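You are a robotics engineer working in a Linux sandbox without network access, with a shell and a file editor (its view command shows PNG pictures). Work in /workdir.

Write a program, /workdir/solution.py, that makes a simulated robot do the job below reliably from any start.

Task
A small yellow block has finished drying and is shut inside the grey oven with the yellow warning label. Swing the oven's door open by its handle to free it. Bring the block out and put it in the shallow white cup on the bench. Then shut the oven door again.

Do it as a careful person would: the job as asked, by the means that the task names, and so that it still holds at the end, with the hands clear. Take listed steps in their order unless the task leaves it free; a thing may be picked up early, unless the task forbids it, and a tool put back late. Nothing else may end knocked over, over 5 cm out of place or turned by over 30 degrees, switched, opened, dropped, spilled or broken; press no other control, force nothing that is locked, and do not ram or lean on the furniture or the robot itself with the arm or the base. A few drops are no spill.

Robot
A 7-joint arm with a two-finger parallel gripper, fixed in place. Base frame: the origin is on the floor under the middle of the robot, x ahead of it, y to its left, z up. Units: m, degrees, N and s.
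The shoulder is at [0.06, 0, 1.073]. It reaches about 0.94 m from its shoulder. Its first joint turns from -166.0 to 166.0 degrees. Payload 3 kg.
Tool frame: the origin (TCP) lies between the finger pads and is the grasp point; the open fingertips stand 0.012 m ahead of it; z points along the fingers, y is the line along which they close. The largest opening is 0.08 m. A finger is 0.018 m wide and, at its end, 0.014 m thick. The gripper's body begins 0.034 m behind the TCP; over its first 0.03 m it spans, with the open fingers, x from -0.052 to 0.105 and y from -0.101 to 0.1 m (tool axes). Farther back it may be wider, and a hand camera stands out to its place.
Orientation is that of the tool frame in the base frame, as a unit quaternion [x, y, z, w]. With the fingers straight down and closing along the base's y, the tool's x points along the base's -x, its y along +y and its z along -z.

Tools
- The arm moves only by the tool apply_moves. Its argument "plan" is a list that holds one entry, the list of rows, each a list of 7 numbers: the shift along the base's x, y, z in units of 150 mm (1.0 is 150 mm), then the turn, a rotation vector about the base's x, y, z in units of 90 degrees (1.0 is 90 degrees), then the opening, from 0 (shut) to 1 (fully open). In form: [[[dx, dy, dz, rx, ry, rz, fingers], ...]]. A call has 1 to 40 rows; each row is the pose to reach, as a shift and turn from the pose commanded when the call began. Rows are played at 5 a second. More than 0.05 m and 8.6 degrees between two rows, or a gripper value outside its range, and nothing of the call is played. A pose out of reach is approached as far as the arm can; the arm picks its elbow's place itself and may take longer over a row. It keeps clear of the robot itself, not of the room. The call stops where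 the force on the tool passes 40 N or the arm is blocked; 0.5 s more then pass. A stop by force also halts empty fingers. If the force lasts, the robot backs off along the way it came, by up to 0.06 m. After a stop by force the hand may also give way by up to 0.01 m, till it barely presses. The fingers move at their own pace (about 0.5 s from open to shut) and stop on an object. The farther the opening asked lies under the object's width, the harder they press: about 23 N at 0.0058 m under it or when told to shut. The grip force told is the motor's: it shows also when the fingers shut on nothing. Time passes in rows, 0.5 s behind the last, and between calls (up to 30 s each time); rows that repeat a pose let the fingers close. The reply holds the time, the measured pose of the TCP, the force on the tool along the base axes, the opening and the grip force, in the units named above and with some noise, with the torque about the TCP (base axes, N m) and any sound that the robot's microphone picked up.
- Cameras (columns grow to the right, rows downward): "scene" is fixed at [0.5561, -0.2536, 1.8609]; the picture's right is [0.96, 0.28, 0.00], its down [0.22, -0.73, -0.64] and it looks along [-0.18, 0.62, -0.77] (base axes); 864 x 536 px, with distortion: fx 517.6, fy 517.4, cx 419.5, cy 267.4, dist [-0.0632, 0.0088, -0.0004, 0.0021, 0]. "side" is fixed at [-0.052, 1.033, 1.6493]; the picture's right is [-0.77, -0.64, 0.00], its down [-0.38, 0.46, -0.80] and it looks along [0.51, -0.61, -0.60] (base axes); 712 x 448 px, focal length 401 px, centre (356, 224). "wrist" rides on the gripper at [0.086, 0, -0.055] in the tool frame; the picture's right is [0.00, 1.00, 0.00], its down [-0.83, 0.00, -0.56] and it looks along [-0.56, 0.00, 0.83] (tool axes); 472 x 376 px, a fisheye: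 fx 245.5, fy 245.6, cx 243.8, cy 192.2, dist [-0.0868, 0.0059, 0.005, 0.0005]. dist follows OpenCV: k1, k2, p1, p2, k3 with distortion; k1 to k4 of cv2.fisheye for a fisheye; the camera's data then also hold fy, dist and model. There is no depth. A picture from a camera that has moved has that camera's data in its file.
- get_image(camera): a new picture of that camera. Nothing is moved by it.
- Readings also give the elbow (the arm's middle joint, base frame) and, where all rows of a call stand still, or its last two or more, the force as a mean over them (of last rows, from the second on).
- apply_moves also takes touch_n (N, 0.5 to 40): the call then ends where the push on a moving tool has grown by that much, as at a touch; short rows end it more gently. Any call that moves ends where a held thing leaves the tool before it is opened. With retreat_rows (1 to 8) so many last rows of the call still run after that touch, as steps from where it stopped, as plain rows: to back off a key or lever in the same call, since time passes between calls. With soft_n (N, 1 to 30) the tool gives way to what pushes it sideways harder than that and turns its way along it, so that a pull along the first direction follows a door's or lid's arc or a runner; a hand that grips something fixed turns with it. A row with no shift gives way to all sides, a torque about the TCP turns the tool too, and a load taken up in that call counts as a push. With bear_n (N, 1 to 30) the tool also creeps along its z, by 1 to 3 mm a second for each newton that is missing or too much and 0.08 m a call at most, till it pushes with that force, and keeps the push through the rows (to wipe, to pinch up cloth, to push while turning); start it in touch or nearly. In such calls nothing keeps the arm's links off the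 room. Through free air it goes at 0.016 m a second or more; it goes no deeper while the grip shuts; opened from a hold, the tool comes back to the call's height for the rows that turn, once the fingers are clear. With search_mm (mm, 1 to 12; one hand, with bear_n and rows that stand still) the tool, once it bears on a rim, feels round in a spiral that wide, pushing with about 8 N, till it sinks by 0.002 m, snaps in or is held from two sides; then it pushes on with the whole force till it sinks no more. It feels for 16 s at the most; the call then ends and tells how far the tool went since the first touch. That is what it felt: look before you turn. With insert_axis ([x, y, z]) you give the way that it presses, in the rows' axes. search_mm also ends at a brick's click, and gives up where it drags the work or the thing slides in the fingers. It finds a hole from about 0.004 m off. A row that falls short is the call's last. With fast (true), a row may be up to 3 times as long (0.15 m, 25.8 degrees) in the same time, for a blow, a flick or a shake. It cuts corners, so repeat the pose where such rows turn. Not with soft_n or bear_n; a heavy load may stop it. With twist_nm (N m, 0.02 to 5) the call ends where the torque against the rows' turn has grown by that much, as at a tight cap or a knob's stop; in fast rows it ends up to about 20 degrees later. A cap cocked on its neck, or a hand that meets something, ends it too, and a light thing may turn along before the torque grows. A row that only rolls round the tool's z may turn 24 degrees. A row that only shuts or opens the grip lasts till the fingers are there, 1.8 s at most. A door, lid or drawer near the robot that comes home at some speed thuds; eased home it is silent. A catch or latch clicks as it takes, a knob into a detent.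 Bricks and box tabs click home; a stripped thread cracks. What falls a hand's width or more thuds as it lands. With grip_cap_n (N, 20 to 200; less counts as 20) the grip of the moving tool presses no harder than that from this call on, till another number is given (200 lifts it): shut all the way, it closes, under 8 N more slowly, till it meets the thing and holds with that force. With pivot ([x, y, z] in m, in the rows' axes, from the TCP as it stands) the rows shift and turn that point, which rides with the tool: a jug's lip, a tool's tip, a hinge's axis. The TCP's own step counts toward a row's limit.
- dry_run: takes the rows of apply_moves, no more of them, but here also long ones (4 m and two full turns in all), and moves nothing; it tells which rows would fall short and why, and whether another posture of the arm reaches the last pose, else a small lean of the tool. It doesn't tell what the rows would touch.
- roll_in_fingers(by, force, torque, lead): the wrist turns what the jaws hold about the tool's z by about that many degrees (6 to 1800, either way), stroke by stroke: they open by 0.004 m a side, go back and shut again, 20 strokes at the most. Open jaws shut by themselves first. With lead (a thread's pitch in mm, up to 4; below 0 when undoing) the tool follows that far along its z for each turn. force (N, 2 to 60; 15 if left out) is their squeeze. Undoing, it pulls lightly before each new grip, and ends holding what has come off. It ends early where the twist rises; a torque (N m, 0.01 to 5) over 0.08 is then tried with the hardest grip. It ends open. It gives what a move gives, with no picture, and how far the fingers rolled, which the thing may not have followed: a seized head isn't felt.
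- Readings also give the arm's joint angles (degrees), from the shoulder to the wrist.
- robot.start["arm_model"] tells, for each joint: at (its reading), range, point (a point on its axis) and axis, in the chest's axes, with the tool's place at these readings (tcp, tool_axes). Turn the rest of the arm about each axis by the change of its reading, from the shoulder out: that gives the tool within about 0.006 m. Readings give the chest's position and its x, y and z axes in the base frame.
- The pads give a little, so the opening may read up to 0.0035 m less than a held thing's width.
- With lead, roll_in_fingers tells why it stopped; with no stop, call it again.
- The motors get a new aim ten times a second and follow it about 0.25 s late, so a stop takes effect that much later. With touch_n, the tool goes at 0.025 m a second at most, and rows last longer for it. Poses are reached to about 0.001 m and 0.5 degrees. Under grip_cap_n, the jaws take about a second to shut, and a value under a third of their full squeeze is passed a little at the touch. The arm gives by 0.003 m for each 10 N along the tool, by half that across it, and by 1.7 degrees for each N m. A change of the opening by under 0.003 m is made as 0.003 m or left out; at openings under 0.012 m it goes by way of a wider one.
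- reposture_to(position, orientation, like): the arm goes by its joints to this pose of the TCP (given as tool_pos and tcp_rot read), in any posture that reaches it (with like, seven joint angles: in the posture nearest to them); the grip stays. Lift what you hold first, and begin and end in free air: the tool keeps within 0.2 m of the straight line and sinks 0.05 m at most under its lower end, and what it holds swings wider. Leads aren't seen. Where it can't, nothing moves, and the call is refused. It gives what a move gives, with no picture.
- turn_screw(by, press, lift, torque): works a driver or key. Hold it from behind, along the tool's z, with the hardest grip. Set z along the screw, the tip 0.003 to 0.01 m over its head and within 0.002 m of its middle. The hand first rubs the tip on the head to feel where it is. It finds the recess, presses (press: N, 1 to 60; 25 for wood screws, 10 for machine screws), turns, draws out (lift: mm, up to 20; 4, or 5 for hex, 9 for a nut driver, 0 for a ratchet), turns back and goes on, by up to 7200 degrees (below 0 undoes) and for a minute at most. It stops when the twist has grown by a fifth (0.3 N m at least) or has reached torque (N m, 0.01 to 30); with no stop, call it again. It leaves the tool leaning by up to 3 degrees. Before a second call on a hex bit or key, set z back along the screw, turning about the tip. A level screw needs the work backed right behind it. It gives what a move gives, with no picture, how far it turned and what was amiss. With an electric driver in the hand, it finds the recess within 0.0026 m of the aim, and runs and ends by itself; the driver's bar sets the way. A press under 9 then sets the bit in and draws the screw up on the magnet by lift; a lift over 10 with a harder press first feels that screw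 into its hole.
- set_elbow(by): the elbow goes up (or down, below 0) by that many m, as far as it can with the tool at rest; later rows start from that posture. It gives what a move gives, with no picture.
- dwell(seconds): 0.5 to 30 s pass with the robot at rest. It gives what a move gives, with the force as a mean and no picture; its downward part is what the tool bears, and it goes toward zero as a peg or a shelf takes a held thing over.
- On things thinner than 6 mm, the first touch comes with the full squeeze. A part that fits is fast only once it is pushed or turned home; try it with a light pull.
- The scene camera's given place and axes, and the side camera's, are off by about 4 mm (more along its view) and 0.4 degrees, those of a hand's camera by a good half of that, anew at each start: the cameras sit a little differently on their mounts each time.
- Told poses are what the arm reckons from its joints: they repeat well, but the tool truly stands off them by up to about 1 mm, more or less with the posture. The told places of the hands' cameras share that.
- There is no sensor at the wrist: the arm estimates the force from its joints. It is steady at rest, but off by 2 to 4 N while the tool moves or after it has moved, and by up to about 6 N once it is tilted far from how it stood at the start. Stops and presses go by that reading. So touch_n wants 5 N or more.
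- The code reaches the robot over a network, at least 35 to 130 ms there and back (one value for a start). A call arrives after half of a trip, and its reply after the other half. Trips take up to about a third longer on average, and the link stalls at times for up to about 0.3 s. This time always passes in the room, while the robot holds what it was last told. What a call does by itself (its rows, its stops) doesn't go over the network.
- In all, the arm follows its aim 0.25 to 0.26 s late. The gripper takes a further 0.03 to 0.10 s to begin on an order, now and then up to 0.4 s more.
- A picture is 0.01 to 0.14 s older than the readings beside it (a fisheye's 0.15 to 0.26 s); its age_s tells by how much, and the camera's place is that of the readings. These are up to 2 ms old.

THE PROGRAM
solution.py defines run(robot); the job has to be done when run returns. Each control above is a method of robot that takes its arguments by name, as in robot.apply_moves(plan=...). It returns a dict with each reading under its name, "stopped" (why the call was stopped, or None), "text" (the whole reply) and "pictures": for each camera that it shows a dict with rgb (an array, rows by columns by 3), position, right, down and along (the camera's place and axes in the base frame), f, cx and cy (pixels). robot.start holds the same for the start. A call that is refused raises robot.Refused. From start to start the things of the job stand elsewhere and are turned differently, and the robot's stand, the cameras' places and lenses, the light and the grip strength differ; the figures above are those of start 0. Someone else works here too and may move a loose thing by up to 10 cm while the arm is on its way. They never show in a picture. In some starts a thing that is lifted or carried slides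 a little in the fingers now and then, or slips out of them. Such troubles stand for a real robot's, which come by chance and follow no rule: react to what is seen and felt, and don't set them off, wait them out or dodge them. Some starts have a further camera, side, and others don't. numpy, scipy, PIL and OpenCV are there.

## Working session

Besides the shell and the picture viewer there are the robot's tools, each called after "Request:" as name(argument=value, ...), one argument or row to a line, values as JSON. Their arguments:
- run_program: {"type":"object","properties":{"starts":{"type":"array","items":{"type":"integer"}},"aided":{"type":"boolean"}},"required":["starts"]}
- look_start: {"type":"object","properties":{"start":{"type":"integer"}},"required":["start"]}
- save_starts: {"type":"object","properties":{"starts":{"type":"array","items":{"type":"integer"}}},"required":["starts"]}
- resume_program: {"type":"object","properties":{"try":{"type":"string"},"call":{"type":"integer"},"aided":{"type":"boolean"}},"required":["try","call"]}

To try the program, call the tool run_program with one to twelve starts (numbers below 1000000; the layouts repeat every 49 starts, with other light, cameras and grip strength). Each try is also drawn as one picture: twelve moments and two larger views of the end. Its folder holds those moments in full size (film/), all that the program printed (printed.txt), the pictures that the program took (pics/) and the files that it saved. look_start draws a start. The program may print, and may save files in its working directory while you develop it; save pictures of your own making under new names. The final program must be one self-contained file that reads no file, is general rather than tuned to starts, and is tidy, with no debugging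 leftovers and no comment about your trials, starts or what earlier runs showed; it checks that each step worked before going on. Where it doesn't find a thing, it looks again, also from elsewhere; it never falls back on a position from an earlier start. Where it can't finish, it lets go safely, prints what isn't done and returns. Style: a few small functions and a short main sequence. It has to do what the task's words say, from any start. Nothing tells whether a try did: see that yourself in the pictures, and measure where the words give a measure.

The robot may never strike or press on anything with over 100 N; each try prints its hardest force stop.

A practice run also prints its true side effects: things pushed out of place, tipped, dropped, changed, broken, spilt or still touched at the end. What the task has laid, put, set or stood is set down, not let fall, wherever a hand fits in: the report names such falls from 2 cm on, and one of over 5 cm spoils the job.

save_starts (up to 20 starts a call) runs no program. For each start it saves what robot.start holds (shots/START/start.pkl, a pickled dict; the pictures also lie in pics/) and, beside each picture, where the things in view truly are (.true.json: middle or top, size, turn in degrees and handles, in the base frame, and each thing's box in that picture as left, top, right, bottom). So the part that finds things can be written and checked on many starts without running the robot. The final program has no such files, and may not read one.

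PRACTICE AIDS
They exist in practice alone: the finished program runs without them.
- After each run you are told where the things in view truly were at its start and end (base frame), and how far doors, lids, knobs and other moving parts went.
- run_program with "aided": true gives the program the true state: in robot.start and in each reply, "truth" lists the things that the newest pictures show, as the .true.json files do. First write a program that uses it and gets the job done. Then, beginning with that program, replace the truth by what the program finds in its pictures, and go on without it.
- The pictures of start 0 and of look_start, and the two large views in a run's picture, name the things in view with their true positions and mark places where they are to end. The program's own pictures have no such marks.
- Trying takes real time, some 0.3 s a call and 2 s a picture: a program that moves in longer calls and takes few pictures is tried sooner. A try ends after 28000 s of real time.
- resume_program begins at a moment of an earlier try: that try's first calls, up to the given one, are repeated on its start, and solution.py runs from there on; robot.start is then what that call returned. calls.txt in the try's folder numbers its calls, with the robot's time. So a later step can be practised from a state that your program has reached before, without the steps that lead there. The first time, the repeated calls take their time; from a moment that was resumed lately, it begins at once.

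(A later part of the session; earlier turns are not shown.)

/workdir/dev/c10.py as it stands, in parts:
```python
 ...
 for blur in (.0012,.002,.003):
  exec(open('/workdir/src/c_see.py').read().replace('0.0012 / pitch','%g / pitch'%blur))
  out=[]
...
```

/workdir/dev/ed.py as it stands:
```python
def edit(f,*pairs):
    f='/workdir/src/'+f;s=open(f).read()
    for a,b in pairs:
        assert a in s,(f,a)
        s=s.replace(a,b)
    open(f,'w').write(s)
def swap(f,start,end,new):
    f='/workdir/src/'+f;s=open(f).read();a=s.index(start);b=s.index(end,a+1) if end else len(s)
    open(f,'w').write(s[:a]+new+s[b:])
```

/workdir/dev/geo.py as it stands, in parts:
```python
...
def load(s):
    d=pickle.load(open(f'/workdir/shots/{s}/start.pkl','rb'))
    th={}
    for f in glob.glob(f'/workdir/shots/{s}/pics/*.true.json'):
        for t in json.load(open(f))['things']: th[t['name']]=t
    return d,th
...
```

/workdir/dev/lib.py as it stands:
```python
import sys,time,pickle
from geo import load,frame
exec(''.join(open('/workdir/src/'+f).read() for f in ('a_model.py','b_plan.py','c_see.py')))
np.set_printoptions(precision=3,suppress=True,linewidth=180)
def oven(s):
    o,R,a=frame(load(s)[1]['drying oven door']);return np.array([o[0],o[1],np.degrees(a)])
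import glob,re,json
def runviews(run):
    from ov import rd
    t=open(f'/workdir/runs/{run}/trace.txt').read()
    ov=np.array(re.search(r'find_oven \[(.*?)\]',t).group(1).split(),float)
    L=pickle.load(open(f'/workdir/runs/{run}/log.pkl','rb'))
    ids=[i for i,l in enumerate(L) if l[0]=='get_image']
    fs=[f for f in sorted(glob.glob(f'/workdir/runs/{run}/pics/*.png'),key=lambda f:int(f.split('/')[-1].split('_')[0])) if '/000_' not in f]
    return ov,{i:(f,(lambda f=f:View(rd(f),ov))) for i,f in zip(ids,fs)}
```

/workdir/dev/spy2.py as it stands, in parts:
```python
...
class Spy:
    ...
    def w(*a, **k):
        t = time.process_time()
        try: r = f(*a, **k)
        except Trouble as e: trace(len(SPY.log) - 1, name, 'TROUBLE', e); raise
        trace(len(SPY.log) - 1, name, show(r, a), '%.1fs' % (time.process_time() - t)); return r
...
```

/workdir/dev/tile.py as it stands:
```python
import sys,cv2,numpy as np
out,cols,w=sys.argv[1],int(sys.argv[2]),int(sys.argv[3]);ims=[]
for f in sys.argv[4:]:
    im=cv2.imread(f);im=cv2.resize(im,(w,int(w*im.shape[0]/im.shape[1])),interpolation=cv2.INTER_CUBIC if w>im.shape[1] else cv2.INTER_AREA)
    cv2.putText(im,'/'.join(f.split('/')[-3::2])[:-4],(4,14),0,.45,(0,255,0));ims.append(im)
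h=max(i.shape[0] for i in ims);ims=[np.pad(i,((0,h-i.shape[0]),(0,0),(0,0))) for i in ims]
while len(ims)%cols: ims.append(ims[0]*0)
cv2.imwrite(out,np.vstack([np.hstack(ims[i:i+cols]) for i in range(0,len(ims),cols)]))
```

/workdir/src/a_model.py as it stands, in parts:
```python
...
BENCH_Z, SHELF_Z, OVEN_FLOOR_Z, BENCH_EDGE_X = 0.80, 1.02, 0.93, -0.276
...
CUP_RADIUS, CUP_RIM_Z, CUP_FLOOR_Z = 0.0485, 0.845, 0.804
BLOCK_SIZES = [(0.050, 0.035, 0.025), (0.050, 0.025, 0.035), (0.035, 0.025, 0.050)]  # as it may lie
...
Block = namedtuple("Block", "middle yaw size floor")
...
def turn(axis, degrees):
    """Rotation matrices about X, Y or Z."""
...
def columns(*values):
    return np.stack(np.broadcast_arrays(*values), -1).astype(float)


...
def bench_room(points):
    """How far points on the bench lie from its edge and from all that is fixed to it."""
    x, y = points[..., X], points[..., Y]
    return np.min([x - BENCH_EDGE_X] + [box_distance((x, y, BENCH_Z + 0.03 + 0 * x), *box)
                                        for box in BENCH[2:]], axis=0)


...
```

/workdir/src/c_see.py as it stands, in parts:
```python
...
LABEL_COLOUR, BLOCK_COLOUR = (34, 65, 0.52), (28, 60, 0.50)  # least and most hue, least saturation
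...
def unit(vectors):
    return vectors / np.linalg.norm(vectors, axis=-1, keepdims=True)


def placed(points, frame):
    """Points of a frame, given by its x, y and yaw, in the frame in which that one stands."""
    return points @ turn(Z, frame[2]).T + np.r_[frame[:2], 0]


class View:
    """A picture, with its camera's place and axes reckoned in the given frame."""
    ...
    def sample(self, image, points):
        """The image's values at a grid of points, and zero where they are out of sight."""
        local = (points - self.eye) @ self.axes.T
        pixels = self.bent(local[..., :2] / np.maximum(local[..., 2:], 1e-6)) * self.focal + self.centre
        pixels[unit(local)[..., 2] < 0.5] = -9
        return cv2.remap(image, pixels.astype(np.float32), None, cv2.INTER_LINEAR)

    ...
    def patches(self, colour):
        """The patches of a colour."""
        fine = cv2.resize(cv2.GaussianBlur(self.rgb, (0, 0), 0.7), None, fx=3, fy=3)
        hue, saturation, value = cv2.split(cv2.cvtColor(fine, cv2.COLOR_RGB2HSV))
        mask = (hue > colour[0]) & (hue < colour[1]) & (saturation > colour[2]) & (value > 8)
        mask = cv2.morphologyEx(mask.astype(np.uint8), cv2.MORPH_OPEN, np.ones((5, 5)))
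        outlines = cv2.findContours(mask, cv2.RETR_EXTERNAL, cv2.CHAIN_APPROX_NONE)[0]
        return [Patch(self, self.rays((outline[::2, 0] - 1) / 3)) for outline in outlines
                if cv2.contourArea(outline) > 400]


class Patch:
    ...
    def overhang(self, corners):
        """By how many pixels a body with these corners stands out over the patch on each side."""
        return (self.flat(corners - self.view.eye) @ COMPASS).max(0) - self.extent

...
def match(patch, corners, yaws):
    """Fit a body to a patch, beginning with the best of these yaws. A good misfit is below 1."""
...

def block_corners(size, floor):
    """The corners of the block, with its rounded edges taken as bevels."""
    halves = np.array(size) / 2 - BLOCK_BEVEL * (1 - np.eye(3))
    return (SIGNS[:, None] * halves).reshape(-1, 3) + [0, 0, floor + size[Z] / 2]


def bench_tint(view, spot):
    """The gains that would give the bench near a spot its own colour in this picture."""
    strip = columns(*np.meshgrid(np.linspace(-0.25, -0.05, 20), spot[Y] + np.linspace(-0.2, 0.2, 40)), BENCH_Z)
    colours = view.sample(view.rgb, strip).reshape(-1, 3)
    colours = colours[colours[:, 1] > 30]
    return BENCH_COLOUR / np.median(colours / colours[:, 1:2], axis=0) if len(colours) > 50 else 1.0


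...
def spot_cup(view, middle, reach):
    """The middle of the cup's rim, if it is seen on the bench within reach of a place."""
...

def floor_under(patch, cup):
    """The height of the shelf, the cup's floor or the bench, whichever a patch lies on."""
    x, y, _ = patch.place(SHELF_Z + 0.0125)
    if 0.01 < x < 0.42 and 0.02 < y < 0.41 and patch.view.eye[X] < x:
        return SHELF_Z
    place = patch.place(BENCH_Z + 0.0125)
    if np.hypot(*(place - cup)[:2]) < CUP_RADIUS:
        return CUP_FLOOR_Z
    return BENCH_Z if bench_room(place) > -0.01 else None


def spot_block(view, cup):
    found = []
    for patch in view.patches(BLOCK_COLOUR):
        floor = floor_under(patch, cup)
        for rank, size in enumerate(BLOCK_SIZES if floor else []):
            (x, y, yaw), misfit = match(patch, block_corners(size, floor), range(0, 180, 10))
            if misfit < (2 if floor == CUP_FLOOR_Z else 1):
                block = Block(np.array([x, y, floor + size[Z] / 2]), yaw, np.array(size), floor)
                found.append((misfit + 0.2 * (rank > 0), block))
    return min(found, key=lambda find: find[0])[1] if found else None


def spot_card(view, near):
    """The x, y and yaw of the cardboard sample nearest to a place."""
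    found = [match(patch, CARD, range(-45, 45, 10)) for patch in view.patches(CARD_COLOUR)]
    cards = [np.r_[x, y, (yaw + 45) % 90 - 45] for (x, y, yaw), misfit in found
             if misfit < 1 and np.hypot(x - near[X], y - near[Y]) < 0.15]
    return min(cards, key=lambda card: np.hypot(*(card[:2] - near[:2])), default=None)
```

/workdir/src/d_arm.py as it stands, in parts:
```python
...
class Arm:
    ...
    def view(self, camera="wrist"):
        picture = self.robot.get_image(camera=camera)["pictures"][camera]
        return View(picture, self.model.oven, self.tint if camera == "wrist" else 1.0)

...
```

```bash
cd /workdir; grep -v STOP runs/023_start2/trace.txt | cut -c1-220
```

```text
(72, 170, 0.08, 0.0025) dz -0.0014 [2.892 1.516 1.6  ] [4.094 1.123 1.6  ] at [0.198 0.203 1.032] moved [-0.012 -0.     0.   ]
(72, 177, 0.08, 0.0025) dz -0.0012 [1.492 1.508 2.5  ] [4.498 0.425 3.9  ] at [0.186 0.203 1.032] moved [-0.012 -0.002  0.   ]
(72, 175, 0.08, 0.0025) dz -0.0008 [1.689 1.91  2.9  ] [ 4.8   -0.073  2.   ] at [0.174 0.201 1.032] moved [-0.012 -0.001  0.   ]
(72, 173, 0.08, 0.0025) dz -0.0007 [2.593 1.315 2.6  ] [3.994 1.022 2.5  ] at [0.162 0.2   1.032] moved [-0.011 -0.002  0.   ]
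(68, 177, 0.08, 0.0025) dz -0.0010 [ 1.607 -1.191  2.2  ] [2.799 0.116 3.8  ] at [0.151 0.198 1.032] moved [-0.012  0.001  0.   ]
(68, 175, 0.08, 0.0025) dz -0.0011 [1.288 2.107 3.1  ] [ 5.2   -0.071  3.2  ] at [0.139 0.199 1.032] moved [-0.011 -0.001  0.   ]
(68, 173, 0.08, 0.0025) dz -0.0011 [1.695 0.91  3.8  ] [3.599 0.12  4.1  ] at [0.128 0.198 1.032] moved [-0.011 -0.     0.   ]
(68, 165, 0.08) skip
(64, 160, 0.08) skip
(64, 175, 0.06, 0.0025) dz -0.0011 [0.693 1.204 2.6  ] [5.884 2.833 1.5  ] at [0.117 0.198 1.032] moved [-0.01  -0.001  0.   ]
(64, 173, 0.04, 0.0025) dz -0.0010 [1.693 1.31  4.8  ] [4.198 0.324 3.8  ] at [0.107 0.197 1.032] moved [-0.013 -0.     0.   ]
(62, 170, 0.0, 0.0025) dz -0.0007 [1.79 1.81 4.6 ] [ 3.803 -0.579  2.9  ] at [0.094 0.197 1.032] moved [-0.011 -0.     0.   ]
(62, 180, 0.0, 0.0025) dz -0.0004 [2.4   0.013 3.7  ] [2.894 1.016 3.9  ] at [0.083 0.196 1.032] moved [0. 0. 0.]
(62, 190, 0.0, 0.0025) dz -0.0004 [1.896 0.711 2.3  ] [3.392 1.419 4.3  ] at [0.083 0.196 1.032] moved [-0.012 -0.001  0.   ]
(62, 185, 0.05, 0.0025) dz -0.0007 [2.095 0.812 4.5  ] [4.895 0.928 2.8  ] at [0.071 0.195 1.032] moved [-0.012 -0.001  0.   ]
(62, 188, 0.07, 0.0025) dz -0.0004 [2.198 0.412 3.   ] [2.896 0.716 3.5  ] at [0.059 0.194 1.032] moved [-0.011 -0.     0.   ]
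(55, 170, 0.08, 0.0025) dz -0.0007 [1.898 0.311 4.1  ] [4.7   0.026 3.9  ] at [0.048 0.194 1.032] moved [-0.012  0.001  0.   ]
cpu 2 calls 143
```

```bash
cd /workdir/dev; cat > c11.py <<'E'
from lib import *
fs=[]
for run,ids in (('021_start2',(57,64)),('021_start37',(155,226)),('021_start6',(97,119))):
    ov,V=runviews(run)
    for i in ids: fs.append(V[i][0])
print(' '.join(fs))
E
python3 tile.py t.png 3 472 $(python3 c11.py)
```

```text
(no output)
```

View /workdir/dev/t.png

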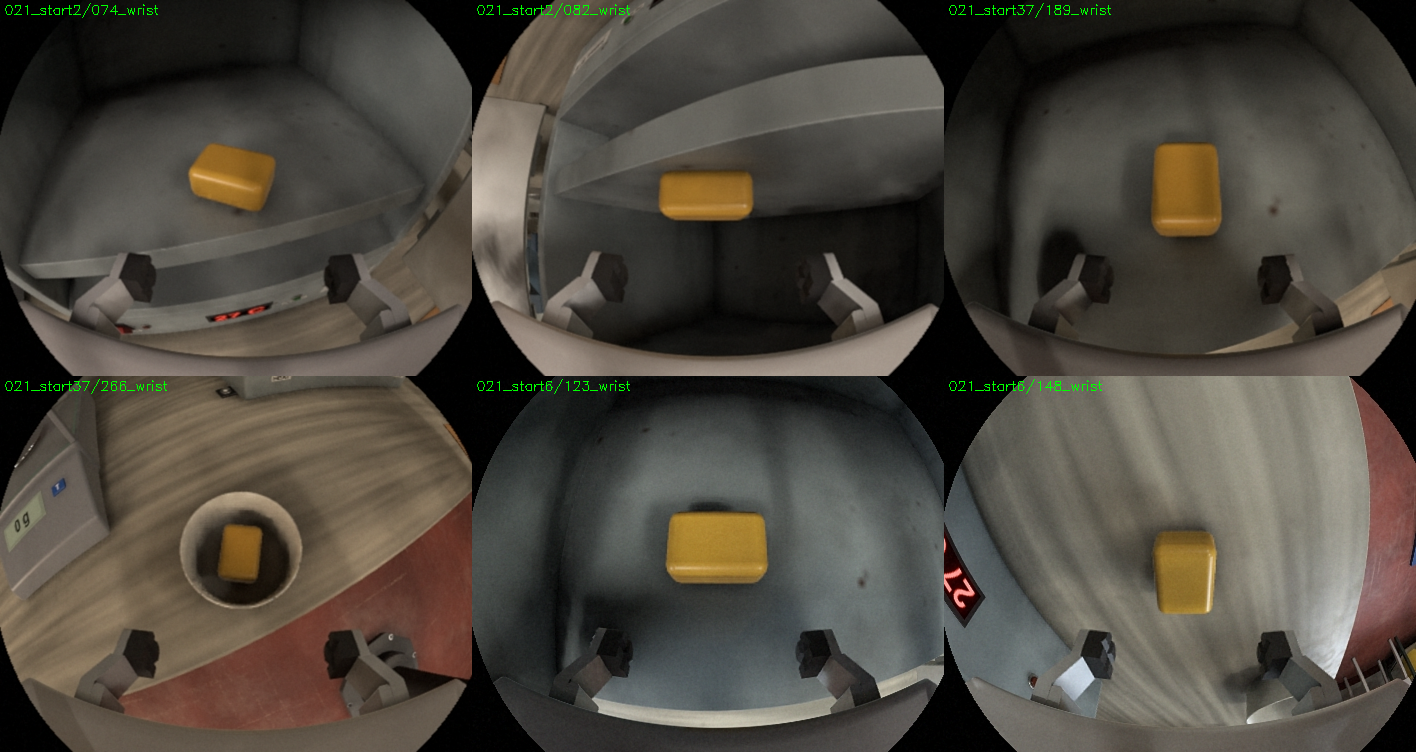

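```bash
cd /workdir/dev; cat > c12.py <<'E'
from lib import *
for run,ids in (('021_start2',(57,64)),('021_start37',(155,226)),('021_start6',(97,119))):
    ov,V=runviews(run)
    for i in ids:
        v=V[i][1]()
        for p in v.patches(BLOCK_COLOUR):
            fl=floor_under(p,np.array([-0.204,0.54,.845]))
            print(run,i,'floor',fl,'off-axis %.0f'%np.degrees(np.arccos(p.sight@v.axes[2])),'slope %.0f'%np.degrees(np.arcsin(-p.sight[2])))
            if not fl: continue
            for size in BLOCK_SIZES:
                print('   ',size,[(np.round(f,3).tolist(),round(m,2)) for f,m in (match(p,block_corners(size,fl),range(y,y+60,10)) for y in (0,60,120))])
E
python3 c12.py | sed 's/np.float64//g'
```

```text
021_start2 57 floor 1.02 off-axis 4 slope 44
    (0.05, 0.035, 0.025) [([0.065, 0.206, 56.711], (0.15)), ([0.065, 0.206, 56.711], (0.15)), ([0.065, 0.206, 56.712], (0.15))]
    (0.05, 0.025, 0.035) [([0.06, 0.208, 57.391], (0.48)), ([0.06, 0.208, 57.391], (0.48)), ([0.06, 0.208, 57.391], (0.48))]
    (0.035, 0.025, 0.05) [([0.04, 0.211, 55.071], (2.37)), ([0.04, 0.211, 55.052], (2.37)), ([0.045, 0.209, 102.783], (2.58))]
021_start2 64 floor 1.02 off-axis 2 slope 10
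    (0.05, 0.035, 0.025) [([0.064, 0.203, 5.404], (0.63)), ([0.061, 0.201, 104.011], (0.69)), ([0.064, 0.203, 185.404], (0.63))]
    (0.05, 0.025, 0.035) [([0.034, 0.223, 0.0], inf), ([0.034, 0.223, 60.0], inf), ([0.011, 0.241, 148.869], (3.44))]
    (0.035, 0.025, 0.05) [([0.0, 0.246, 0.0], inf), ([0.0, 0.246, 60.0], inf), ([0.0, 0.246, 120.0], inf)]
021_start37 155 floor 1.02 off-axis 1 slope 65
    (0.05, 0.035, 0.025) [([0.12, 0.244, -13.956], (0.15)), ([0.12, 0.244, -13.956], (0.15)), ([0.12, 0.244, 166.044], (0.15))]
    (0.05, 0.025, 0.035) [([0.122, 0.244, -13.799], (1.44)), ([0.122, 0.244, 166.202], (1.44)), ([0.122, 0.244, 166.201], (1.44))]
    (0.035, 0.025, 0.05) [([0.109, 0.247, -13.871], (0.65)), ([0.111, 0.245, 53.863], (1.89)), ([0.109, 0.247, 166.129], (0.65))]
021_start37 226 floor 0.804 off-axis 2 slope 77
    (0.05, 0.035, 0.025) [([-0.205, 0.534, -2.909], (1.45)), ([-0.205, 0.534, -2.909], (1.45)), ([-0.205, 0.534, 176.9], (1.45))]
    (0.05, 0.025, 0.035) [([-0.206, 0.534, -3.606], (1.46)), ([-0.206, 0.534, -3.606], (1.46)), ([-0.206, 0.534, 175.993], (1.46))]
    (0.035, 0.025, 0.05) [([-0.21, 0.533, 0.0], inf), ([-0.21, 0.533, 60.0], inf), ([-0.21, 0.533, 120.0], inf)]
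021_start37 226 floor 0.8 off-axis 64 slope 19
    (0.05, 0.035, 0.025) [([-0.134, -0.055, 10.445], (0.9)), ([-0.134, -0.053, 160.217], (0.76)), ([-0.134, -0.053, 160.213], (0.76))]
    (0.05, 0.025, 0.035) [([-0.137, -0.039, 26.049], (1.18)), ([-0.137, -0.039, 26.049], (1.18)), ([-0.137, -0.039, 170.508], (1.13))]
    (0.035, 0.025, 0.05) [([-0.135, -0.053, 33.79], (2.25)), ([-0.135, -0.053, 33.864], (2.25)), ([-0.135, -0.052, 164.206], (2.25))]
021_start6 97 floor 1.02 off-axis 5 slope 69
    (0.05, 0.035, 0.025) [([0.117, 0.289, 89.39], (0.14)), ([0.117, 0.289, 89.39], (0.14)), ([0.117, 0.289, 89.39], (0.14))]
    (0.05, 0.025, 0.035) [([0.114, 0.289, 89.268], (1.08)), ([0.114, 0.289, 89.268], (1.08)), ([0.114, 0.289, 89.268], (1.08))]
    (0.035, 0.025, 0.05) [([0.106, 0.289, 88.843], (1.2)), ([0.106, 0.289, 88.843], (1.2)), ([0.106, 0.289, 88.843], (1.2))]
021_start6 119 floor None off-axis 61 slope 11
021_start6 119 floor None off-axis 62 slope 12
021_start6 119 floor 0.8 off-axis 1 slope 55
    (0.05, 0.035, 0.025) [([-0.126, 0.294, 70.096], (0.56)), ([-0.126, 0.294, 70.096], (0.56)), ([-0.136, 0.296, 156.755], (3.19))]
    (0.05, 0.025, 0.035) [([-0.129, 0.284, 70.171], (1.47)), ([-0.129, 0.284, 70.171], (1.47)), ([-0.134, 0.294, 136.024], (3.25))]
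    (0.035, 0.025, 0.05) [([-0.131, 0.278, 72.076], (1.16)), ([-0.131, 0.278, 72.076], (1.16)), ([-0.13, 0.282, 162.558], (1.58))]
```

```bash
cd /workdir/dev; cat > c13.py <<'E'
from lib import *
out=[]
for run,ids in (('021_start2',(103,)),('021_start37',(226,246)),('021_start6',(191,))):
    ov,V=runviews(run)
    for i in ids:
        v=V[i][1]()
        v.rgb*=bench_tint(v,np.array([0,0.45,0])).astype(np.float32)
        fine = cv2.resize(cv2.GaussianBlur(v.rgb, (0, 0), 0.7), None, fx=3, fy=3)
        h,s,val=cv2.split(cv2.cvtColor(fine,cv2.COLOR_RGB2HSV))
        m=(h>28)&(h<60)&(s>.5)&(val>8)
        im=fine.copy(); e=cv2.morphologyEx(m.astype(np.uint8),cv2.MORPH_GRADIENT,np.ones((2,2)))>0
        im[e]=(0,255,255)
        sl=np.s_[370:750,540:920]
        out.append(np.vstack([im[sl],np.dstack([s[sl]*255]*3)]))
        y=550
        print(np.round(s[y,560:900:12],2)); print(np.round(h[y,560:900:12]))
cv2.imwrite('t.png',np.hstack(out).clip(0,255).astype(np.uint8)[...,::-1])
E
python3 c13.py
```

```text
[0.23 0.23 0.34 0.36 0.37 0.57 0.74 0.76 0.75 0.74 0.74 0.75 0.76 0.75 0.74 0.74 0.75 0.72 0.73 0.65 0.58 0.52 0.46 0.49 0.49 0.37 0.25 0.22 0.22]
[39. 38. 36. 36. 32. 36. 36. 36. 37. 36. 37. 37. 37. 37. 37. 36. 36. 37. 36. 36. 36. 35. 35. 35. 34. 37. 39. 39. 36.]
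[0.2  0.2  0.19 0.36 0.38 0.37 0.39 0.41 0.57 0.76 0.77 0.75 0.76 0.76 0.76 0.77 0.77 0.73 0.64 0.53 0.49 0.46 0.45 0.48 0.5  0.49 0.29 0.28 0.25]
[39. 39. 36. 31. 31. 39. 37. 37. 34. 37. 38. 37. 37. 37. 36. 37. 37. 37. 37. 34. 36. 33. 34. 34. 34. 38. 36. 37. 37.]
[0.28 0.23 0.31 0.29 0.39 0.6  0.54 0.53 0.53 0.6  0.67 0.73 0.76 0.77 0.78 0.77 0.77 0.77 0.75 0.72 0.7  0.5  0.37 0.26 0.26 0.23 0.23 0.26 0.23]
[36. 38. 39. 37. 36. 38. 36. 36. 38. 35. 36. 37. 37. 37. 38. 37. 37. 37. 37. 36. 36. 35. 32. 34. 36. 36. 34. 33. 38.]
[0.28 0.17 0.16 0.17 0.18 0.22 0.27 0.26 0.26 0.25 0.28 0.65 0.73 0.74 0.75 0.75 0.74 0.75 0.75 0.75 0.64 0.26 0.25 0.26 0.26 0.26 0.28 0.26 0.27]
[40. 37. 35. 36. 36. 33. 33. 36. 34. 35. 34. 35. 37. 37. 38. 37. 37. 37. 36. 36. 36. 35. 35. 35. 37. 38. 37. 39. 38.]
```

View /workdir/dev/t.png

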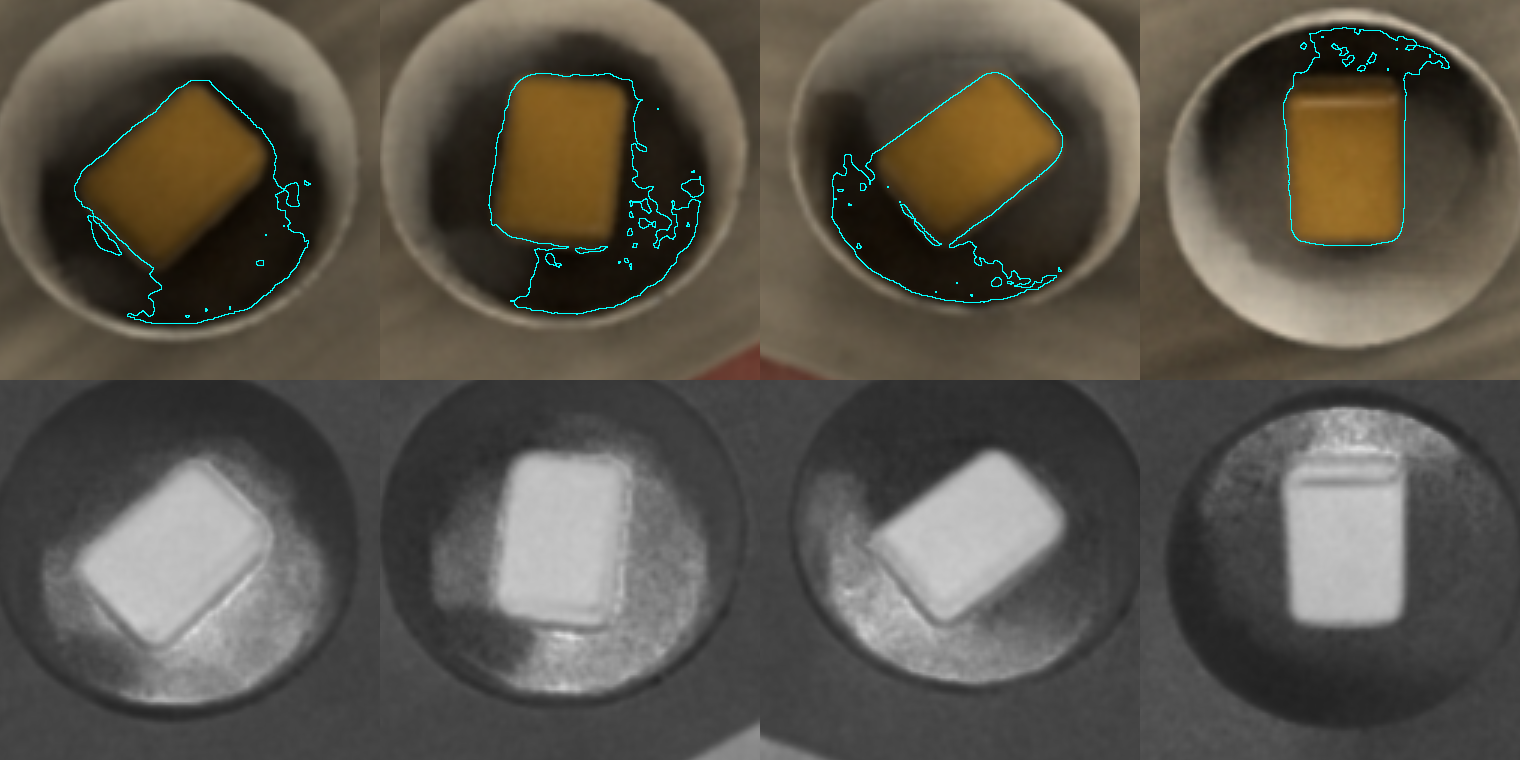

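```bash
cd /workdir/dev; grep -l "spot_block" *.py; cat c9.py | head -30; echo ----; cat c8.py | head -30; echo; cat pl.py; python3 - <<'E'
import pickle
B=pickle.load(open('/workdir/dev/blocks.pkl','rb'));print(type(B),len(B)); k=list(B)[0]; print(k, B[k] if isinstance(B,dict) else '')
S=pickle.load(open('/workdir/dev/survey.pkl','rb'));k=list(S)[0];v=S[k];print(type(v),len(v)); 
def sh(x,d=0):
    if isinstance(x,dict): return {k:sh(v,d+1) for k,v in list(x.items())[:6]} if d<2 else '{..}'
    if isinstance(x,(list,tuple)): return [sh(v,d+1) for v in x[:6]] if d<2 else '[..]'
    return str(x)[:50]
print(sh(v))
E
```

```text
spy2.py
import sys,time,pickle
from geo import load,frame
src=''.join(open('/workdir/src/'+f).read() for f in ('a_model.py','b_plan.py','c_see.py'))
exec(src)
np.set_printoptions(precision=2,suppress=True,linewidth=180)
from lib import oven
R=pickle.load(open('survey.pkl','rb'));P={};PL={}
for s in R:
    ov=oven(s);g=bench_tint(View(R[s][1][0][1],ov))
    v=View(R[s][1][5][1],ov);v.rgb*=g;b=R[s][1][5][2]['glue block'];c=(np.array(b['centre'])-np.r_[ov[:2],0])@turn(Z,ov[2])
    P[s]=(max(v.patches(BLOCK_COLOUR),key=lambda p:p.sight@unit(c-v.eye)),c,b['yaw']-ov[2])
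    PL[s]=[]
    for i in (0,1):
        v=View(R[s][1][i][1],ov);v.rgb*=g;PL[s].append(max(v.patches(LABEL_COLOUR),key=lambda p:p.sight@unit(LABEL_MIDDLE-p.view.eye)))
for ls,bev in ((.002,.0025),(.0002,.0025),(.00005,.0025),(.002,.0015),(.0002,.0015),(.00005,.0015),(.0002,.0035)):
    exec(src.replace('lift / 0.002','lift / %g'%ls).replace('0.025), 0.0025','0.025), %g'%bev))
    E=[]
    for s,(p,c,y) in P.items():
        f=match(p,block_corners(BLOCK_SIZE,SHELF_Z),range(0,180,10));E.append([*(f.frame[:2]-c[:2])*1000,(f.frame[2]-y+90)%180-90,f.misfit])
    E=np.array(E);print(ls,bev,E.mean(0),E.std(0),np.abs(E).max(0),(abs(E[:,2])>20).sum())
    if bev==.0025:
        E=[]
        for s,ps in PL.items():
            x,m=fit(ps,LABEL,[0,0,0]);E.append([*(placed(np.array([HANDLE_X,HANDLE_Y,0]),x)-[HANDLE_X,HANDLE_Y,0])[:2]*1000,*x*[1000,1000,1],m])
        E=np.array(E);print('   label',E.mean(0),E.std(0),np.abs(E).max(0))
----
from lib import *
R=pickle.load(open('survey.pkl','rb'))
sizes=[(.05,.035,.025),(.05,.025,.035),(.035,.025,.05)]
ims=[]
for s in R:
    ov=oven(s);g=bench_tint(View(R[s][1][0][1],ov));g2=bench_tint(View(R[s][1][2][1],ov))
    v=View(R[s][1][5][1],ov);v.rgb*=g;b=R[s][1][5][2]['glue block'];c=(np.array(b['centre'])-np.r_[ov[:2],0])@turn(Z,ov[2]);out=[]
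    for p in v.patches(BLOCK_COLOUR):
        q=p.place(1.0325)
        if not(0<q[0]<.42 and 0<q[1]<.42): continue
        F=[match(p,block_corners(z,SHELF_Z),range(0,180,10)) for z in sizes];f=F[0]
        out.append('e%s y%.0f m%s'%(((f.frame[:2]-c[:2])*1000).round(),(f.frame[2]-b['yaw']+ov[2]+90)%180-90,np.round([x.misfit for x in F],2)))
    print(s,g[::2].round(2),(g/g2)[::2].round(2),'x%.2f'%c[0],*out)
    u=v.bent((lambda l:l[:2]/l[2])((c-v.eye)@v.axes.T))*v.focal+v.centre
    ims.append(cv2.resize(cv2.getRectSubPix(np.clip(v.rgb[:,:,::-1]*1.5,0,255).astype(np.uint8),(70,70),tuple(u)),(140,140)))
ims+=[ims[0]*0]
cv2.imwrite('t.png',np.vstack([np.hstack(ims[i:i+10]) for i in range(0,50,10)]))

import sys,time
from geo import load,frame
exec(''.join(open('/workdir/src/'+f).read() for f in ('a_model.py','b_plan.py')))
np.set_printoptions(precision=3,suppress=True,linewidth=180)
def setup(s):
    d,th=load(s);o,R,a=frame(th['drying oven door']);m=Model(np.array([.06,0,1.073]));m.oven=np.array([o[0],o[1],np.degrees(a)])
    if 'glue cup' in th: m.cup=m.from_base(np.array(th['glue cup']['top']))
    return m,np.array(d['joint angles'])
def report(m,p):
    tr=m.follow(p.joints[None],p.path[None]);c=m.clearance(tr,p.path[None,:,DOOR_ANGLE],p.path[None,:,GAP])[0]
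    g=[c[:,m.balls.room==r].min()*1000 for r in (.010,.005,.002)]
    return 'cost %.2f clr %.0f %.0f %.0f lim %.0f step %.0f'%(p.cost,*g,np.minimum(tr-JOINT_RANGE[0],JOINT_RANGE[1]-tr).min(),np.abs(np.diff(tr[0],axis=0,prepend=tr[0,:1])).max())
if __name__=='__main__':
    seen=set()
    for s in range(49):
        m,q=setup(s);key=tuple(m.oven.round(2))
        if key in seen: continue
        seen.add(key);t=time.time()
        try: p=plan(m,door_task(0,(80,100)),q);print(s,m.from_base(m.shoulder)[:2],report(m,p),p.numbers.round(2),p.joints.round(),'%.1fs'%(time.time()-t),flush=True)
        except Trouble as e: print(s,e)
<class 'dict'> 50
0 (array([0.076, 0.304, 1.032]), 77.0)
<class 'tuple'> 2
[{'stopped': 'None', 'text': 'time: 0.0\ntool_pos: [0.4218, 0.2774, 1.3319]\ntcp_r', 'time': '0.0', 'tool_pos': '[..]', 'tcp_rot': '[..]', 'ft_force': '[..]'}, ['[..]', '[..]', '[..]', '[..]', '[..]', '[..]']]
```

```bash
cd /workdir/dev; cp -r ../src src_021; cat > e8.py <<'E'
from ed import *
edit('c_see.py',
('''        mask = cv2.morphologyEx(mask.astype''','''        mask &= value > 0.28 * cv2.dilate(value * mask, np.ones((61, 61)))  # not the glow in a shadow
        mask = cv2.morphologyEx(mask.astype'''),
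('''def spot_block(view, cup):
    found = []
''','''def spot_block(view, cup, near):
    """The block; of several patches that fit it, the one nearest to a place is preferred."""
    found = []
'''),
('found.append((misfit + 0.2 * (rank > 0), block))','found.append((misfit + 0.2 * (rank > 0) + 3 * np.hypot(x - near[X], y - near[Y]), block))'),
('''def spot_card(view, near):''','''def shows_block(view, block):
    """Whether a view shows the block within a centimetre of where it is thought to lie."""
    corners = placed(block_corners(block.size, block.floor), [*block.middle[:2], block.yaw])
    centimetre = 0.01 * view.focal[0] / np.linalg.norm(block.middle - view.eye)
    return any(np.abs(patch.overhang(corners)).max() < centimetre for patch in view.patches(BLOCK_COLOUR))


def spot_card(view, near):'''))
E
python3 e8.py; cat > c14.py <<'E'
from lib import *
R=pickle.load(open('survey.pkl','rb'))
src=open('/workdir/src/c_see.py').read()
for k in ('0','0.28','0.35'):
    exec(src.replace('0.28 * cv2',k+' * cv2'))
    E=[];L=[]
    for s in R:
        ov=oven(s);g=bench_tint(View(R[s][1][2][1],ov),np.array([0,.4,0]))
        v=View(R[s][1][5][1],ov,g);b=R[s][1][5][2]['glue block'];c=(np.array(b['centre'])-np.r_[ov[:2],0])@turn(Z,ov[2])
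        p=max(v.patches(BLOCK_COLOUR),key=lambda p:p.sight@unit(c-v.eye))
        f,m=match(p,block_corners(BLOCK_SIZES[0],SHELF_Z),range(0,180,10));E.append([*(f[:2]-c[:2])*1000,(f[2]-b['yaw']+ov[2]+90)%180-90,m])
    E=np.array(E);print(k,E.mean(0),E.std(0),np.abs(E).max(0),(abs(E[:,2])>20).sum())
    for run,ids in (('021_start2',(103,)),('021_start37',(226,246)),('021_start6',(191,))):
        ov,V=runviews(run)
        for i in ids:
            v=V[i][1]();v.rgb*=bench_tint(v,np.array([0,0.45,0])).astype(np.float32)
            print('   ',[np.round([match(p,block_corners(z,CUP_FLOOR_Z),range(0,180,10))[1] for z in BLOCK_SIZES],2) for p in v.patches(BLOCK_COLOUR) if p.sight@v.axes[2]>.9])
for run,pairs in (('021_start2',((57,64),(80,86))),('021_start37',((148,155),(203,209))),('021_start6',((92,97),(113,119),(140,146),(168,174)))):
    ov,V=runviews(run)
    for i,j in pairs:
        v=V[i][1]();cup=np.array([5,5,.845]);b=spot_block(v,cup,v.eye+.2*v.axes[2]);w=V[j][1]()
        corners = placed(block_corners(b.size, b.floor), [*b.middle[:2], b.yaw])
        print(run,j,min(np.abs(p.overhang(corners)).max() for p in w.patches(BLOCK_COLOUR))/w.focal[0]*np.linalg.norm(b.middle-w.eye)*1000)
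E
python3 c14.py
```

```text
0 [1.57  0.258 0.049 0.283] [4.774 2.842 3.466 0.099] [12.477  7.308 16.136  0.695] 0
    [array([1.93, 1.05, 2.2 ]), array([0.25, 0.93, 0.89])]
    [array([2.16, 1.74, 2.15]), array([0.44, 1.55, 0.59])]
    [array([2.31, 2.16, 2.33])]
    [array([0.17, 1.34, 0.63]), array([inf, inf, inf])]
0.28 [ 0.834 -0.082  1.658  0.249] [4.844 2.794 9.692 0.121] [16.451  8.745 64.191  0.814] 2
    [array([1.93, 1.05, 2.2 ]), array([0.25, 0.93, 0.89])]
    [array([2.16, 1.74, 2.15]), array([0.44, 1.55, 0.59])]
    [array([2.31, 2.16, 2.33])]
    [array([0.17, 1.34, 0.63]), array([inf, inf, inf])]
0.35 [ 0.535 -0.136  1.786  0.269] [ 4.92   2.823 10.288  0.148] [18.548  9.434 68.487  0.878] 2
    [array([1.93, 1.05, 2.2 ]), array([0.25, 0.93, 0.89])]
    [array([2.16, 1.74, 2.15]), array([0.44, 1.55, 0.59])]
    [array([2.31, 2.16, 2.33])]
    [array([0.17, 1.34, 0.63]), array([inf, inf, inf])]
021_start2 64 6.111894678998115
021_start2 86 4.043081577352911
021_start37 155 1.4319301815806076
021_start37 209 3.5858243345365457
021_start6 97 5.721542372686442
021_start6 119 5.463166893094288
021_start6 146 3.3301295489859704
021_start6 174 2.0381664912959794
```

```bash
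cd /workdir/dev; cat > e9.py <<'E'
from ed import *
edit('c_see.py',
('''        mask &= value > 0.28 * cv2.dilate(value * mask, np.ones((61, 61)))  # not the glow in a shadow
''',''))
swap('c_see.py','def floor_under','def shows_block','''def yellow_in_cup(view, cup):
    """The area of bright yellow that is seen inside the cup."""
    x, y = np.mgrid[-0.05:0.05:0.001, -0.05:0.05:0.001]
    colours = view.sample(view.rgb, cup + columns(x, y, -0.015))
    hue, saturation, value = cv2.split(cv2.cvtColor(colours, cv2.COLOR_RGB2HSV))
    yellow = (hue > BLOCK_COLOUR[0]) & (hue < BLOCK_COLOUR[1]) & (saturation > BLOCK_COLOUR[2])
    return 1e-6 * np.sum(yellow & (value > 0.3 * value.max()) & (np.hypot(x, y) < CUP_RADIUS - 0.007))


def floor_under(patch, cup):
    """The height of the shelf or the bench, if a patch lies on one of them."""
    x, y, _ = patch.place(SHELF_Z + 0.0125)
    if 0.01 < x < 0.42 and 0.02 < y < 0.41 and patch.view.eye[X] < x:
        return SHELF_Z
    place = patch.place(BENCH_Z + 0.0125)
    return BENCH_Z if bench_room(place) > -0.01 and np.hypot(*(place - cup)[:2]) > CUP_RADIUS else None


def spot_block(view, cup, near):
    """The block; of several patches that fit it, the one nearest to a place is preferred."""
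    if yellow_in_cup(view, cup) > 0.0007:
        return block_at(cup, 0.0, BLOCK_SIZES[0], CUP_FLOOR_Z)
    found = []
    for patch in view.patches(BLOCK_COLOUR):
        floor = floor_under(patch, cup)
        for rank, size in enumerate(BLOCK_SIZES if floor else []):
            frame, misfit = match(patch, block_corners(size, floor), range(0, 180, 10))
            if misfit < 1:
                doubt = misfit + 0.2 * (rank > 0) + 3 * np.hypot(*(frame[:2] - near[:2]))
                found.append((doubt, block_at(frame, frame[2], size, floor)))
    return min(found, key=lambda find: find[0])[1] if found else None


''')
edit('c_see.py',('''def block_corners(size, floor):''','''def block_at(place, yaw, size, floor):
    return Block(np.r_[place[:2], floor + size[Z] / 2], yaw, np.array(size), floor)


def block_corners(size, floor):'''))
E
python3 e9.py; cat > c15.py <<'E'
from lib import *
R=pickle.load(open('survey.pkl','rb'))
A=[]
for s in R:
    ov=oven(s);g=bench_tint(View(R[s][1][2][1],ov),np.array([0,.4,0]))
    for k in R[s][1]:
        if 'glue cup' in k[2]:
            c=(np.array(k[2]['glue cup']['top'])-np.r_[ov[:2],0])@turn(Z,ov[2]);c[2]=CUP_RIM_Z
            A.append((round(yellow_in_cup(View(k[1],ov,g),c)*1e4,2),s))
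print(len(A),sorted(A)[-8:])
for run,ids in (('021_start2',(103,)),('021_start37',(226,242,246)),('021_start6',(191,))):
    ov,V=runviews(run)
    for i in ids:
        v=V[i][1]();v.rgb*=bench_tint(v,np.array([0,0.45,0])).astype(np.float32)
        c=spot_cup(v,np.array([-.15,.5]),.4)
        print(run,i,c,yellow_in_cup(v,c)*1e4)
E
python3 c15.py
```

```text
Traceback (most recent call last):
  File "/workdir/dev/c15.py", line 8, in <module>
    c=(np.array(k[2]['glue cup']['top'])-np.r_[ov[:2],0])@turn(Z,ov[2]);c[2]=CUP_RIM_Z
                ~~~~~~~~~~~~~~~~^^^^^^^
KeyError: 'top'
```

```bash
cd /workdir/dev; sed -i "s/k\[2\]\['glue cup'\]\['top'\]/k[2]['glue cup'].get('top',k[2]['glue cup'].get('centre'))/" c15.py; python3 c15.py
```

```text
389 [(np.float64(0.0), 55), (np.float64(0.0), 55), (np.float64(0.0), 55), (np.float64(0.0), 55), (np.float64(0.0), 55), (np.float64(0.0), 55), (np.float64(0.02), 1), (np.float64(54.17), 30)]
021_start2 103 [-0.08   0.464  0.845] 16.73
021_start37 226 [-0.192  0.536  0.845] 16.41
021_start37 242 [-0.192  0.536  0.845] 17.599999999999998
021_start37 246 [-0.194  0.536  0.845] 15.99
021_start6 191 [-0.188  0.522  0.845] 15.509999999999998
```

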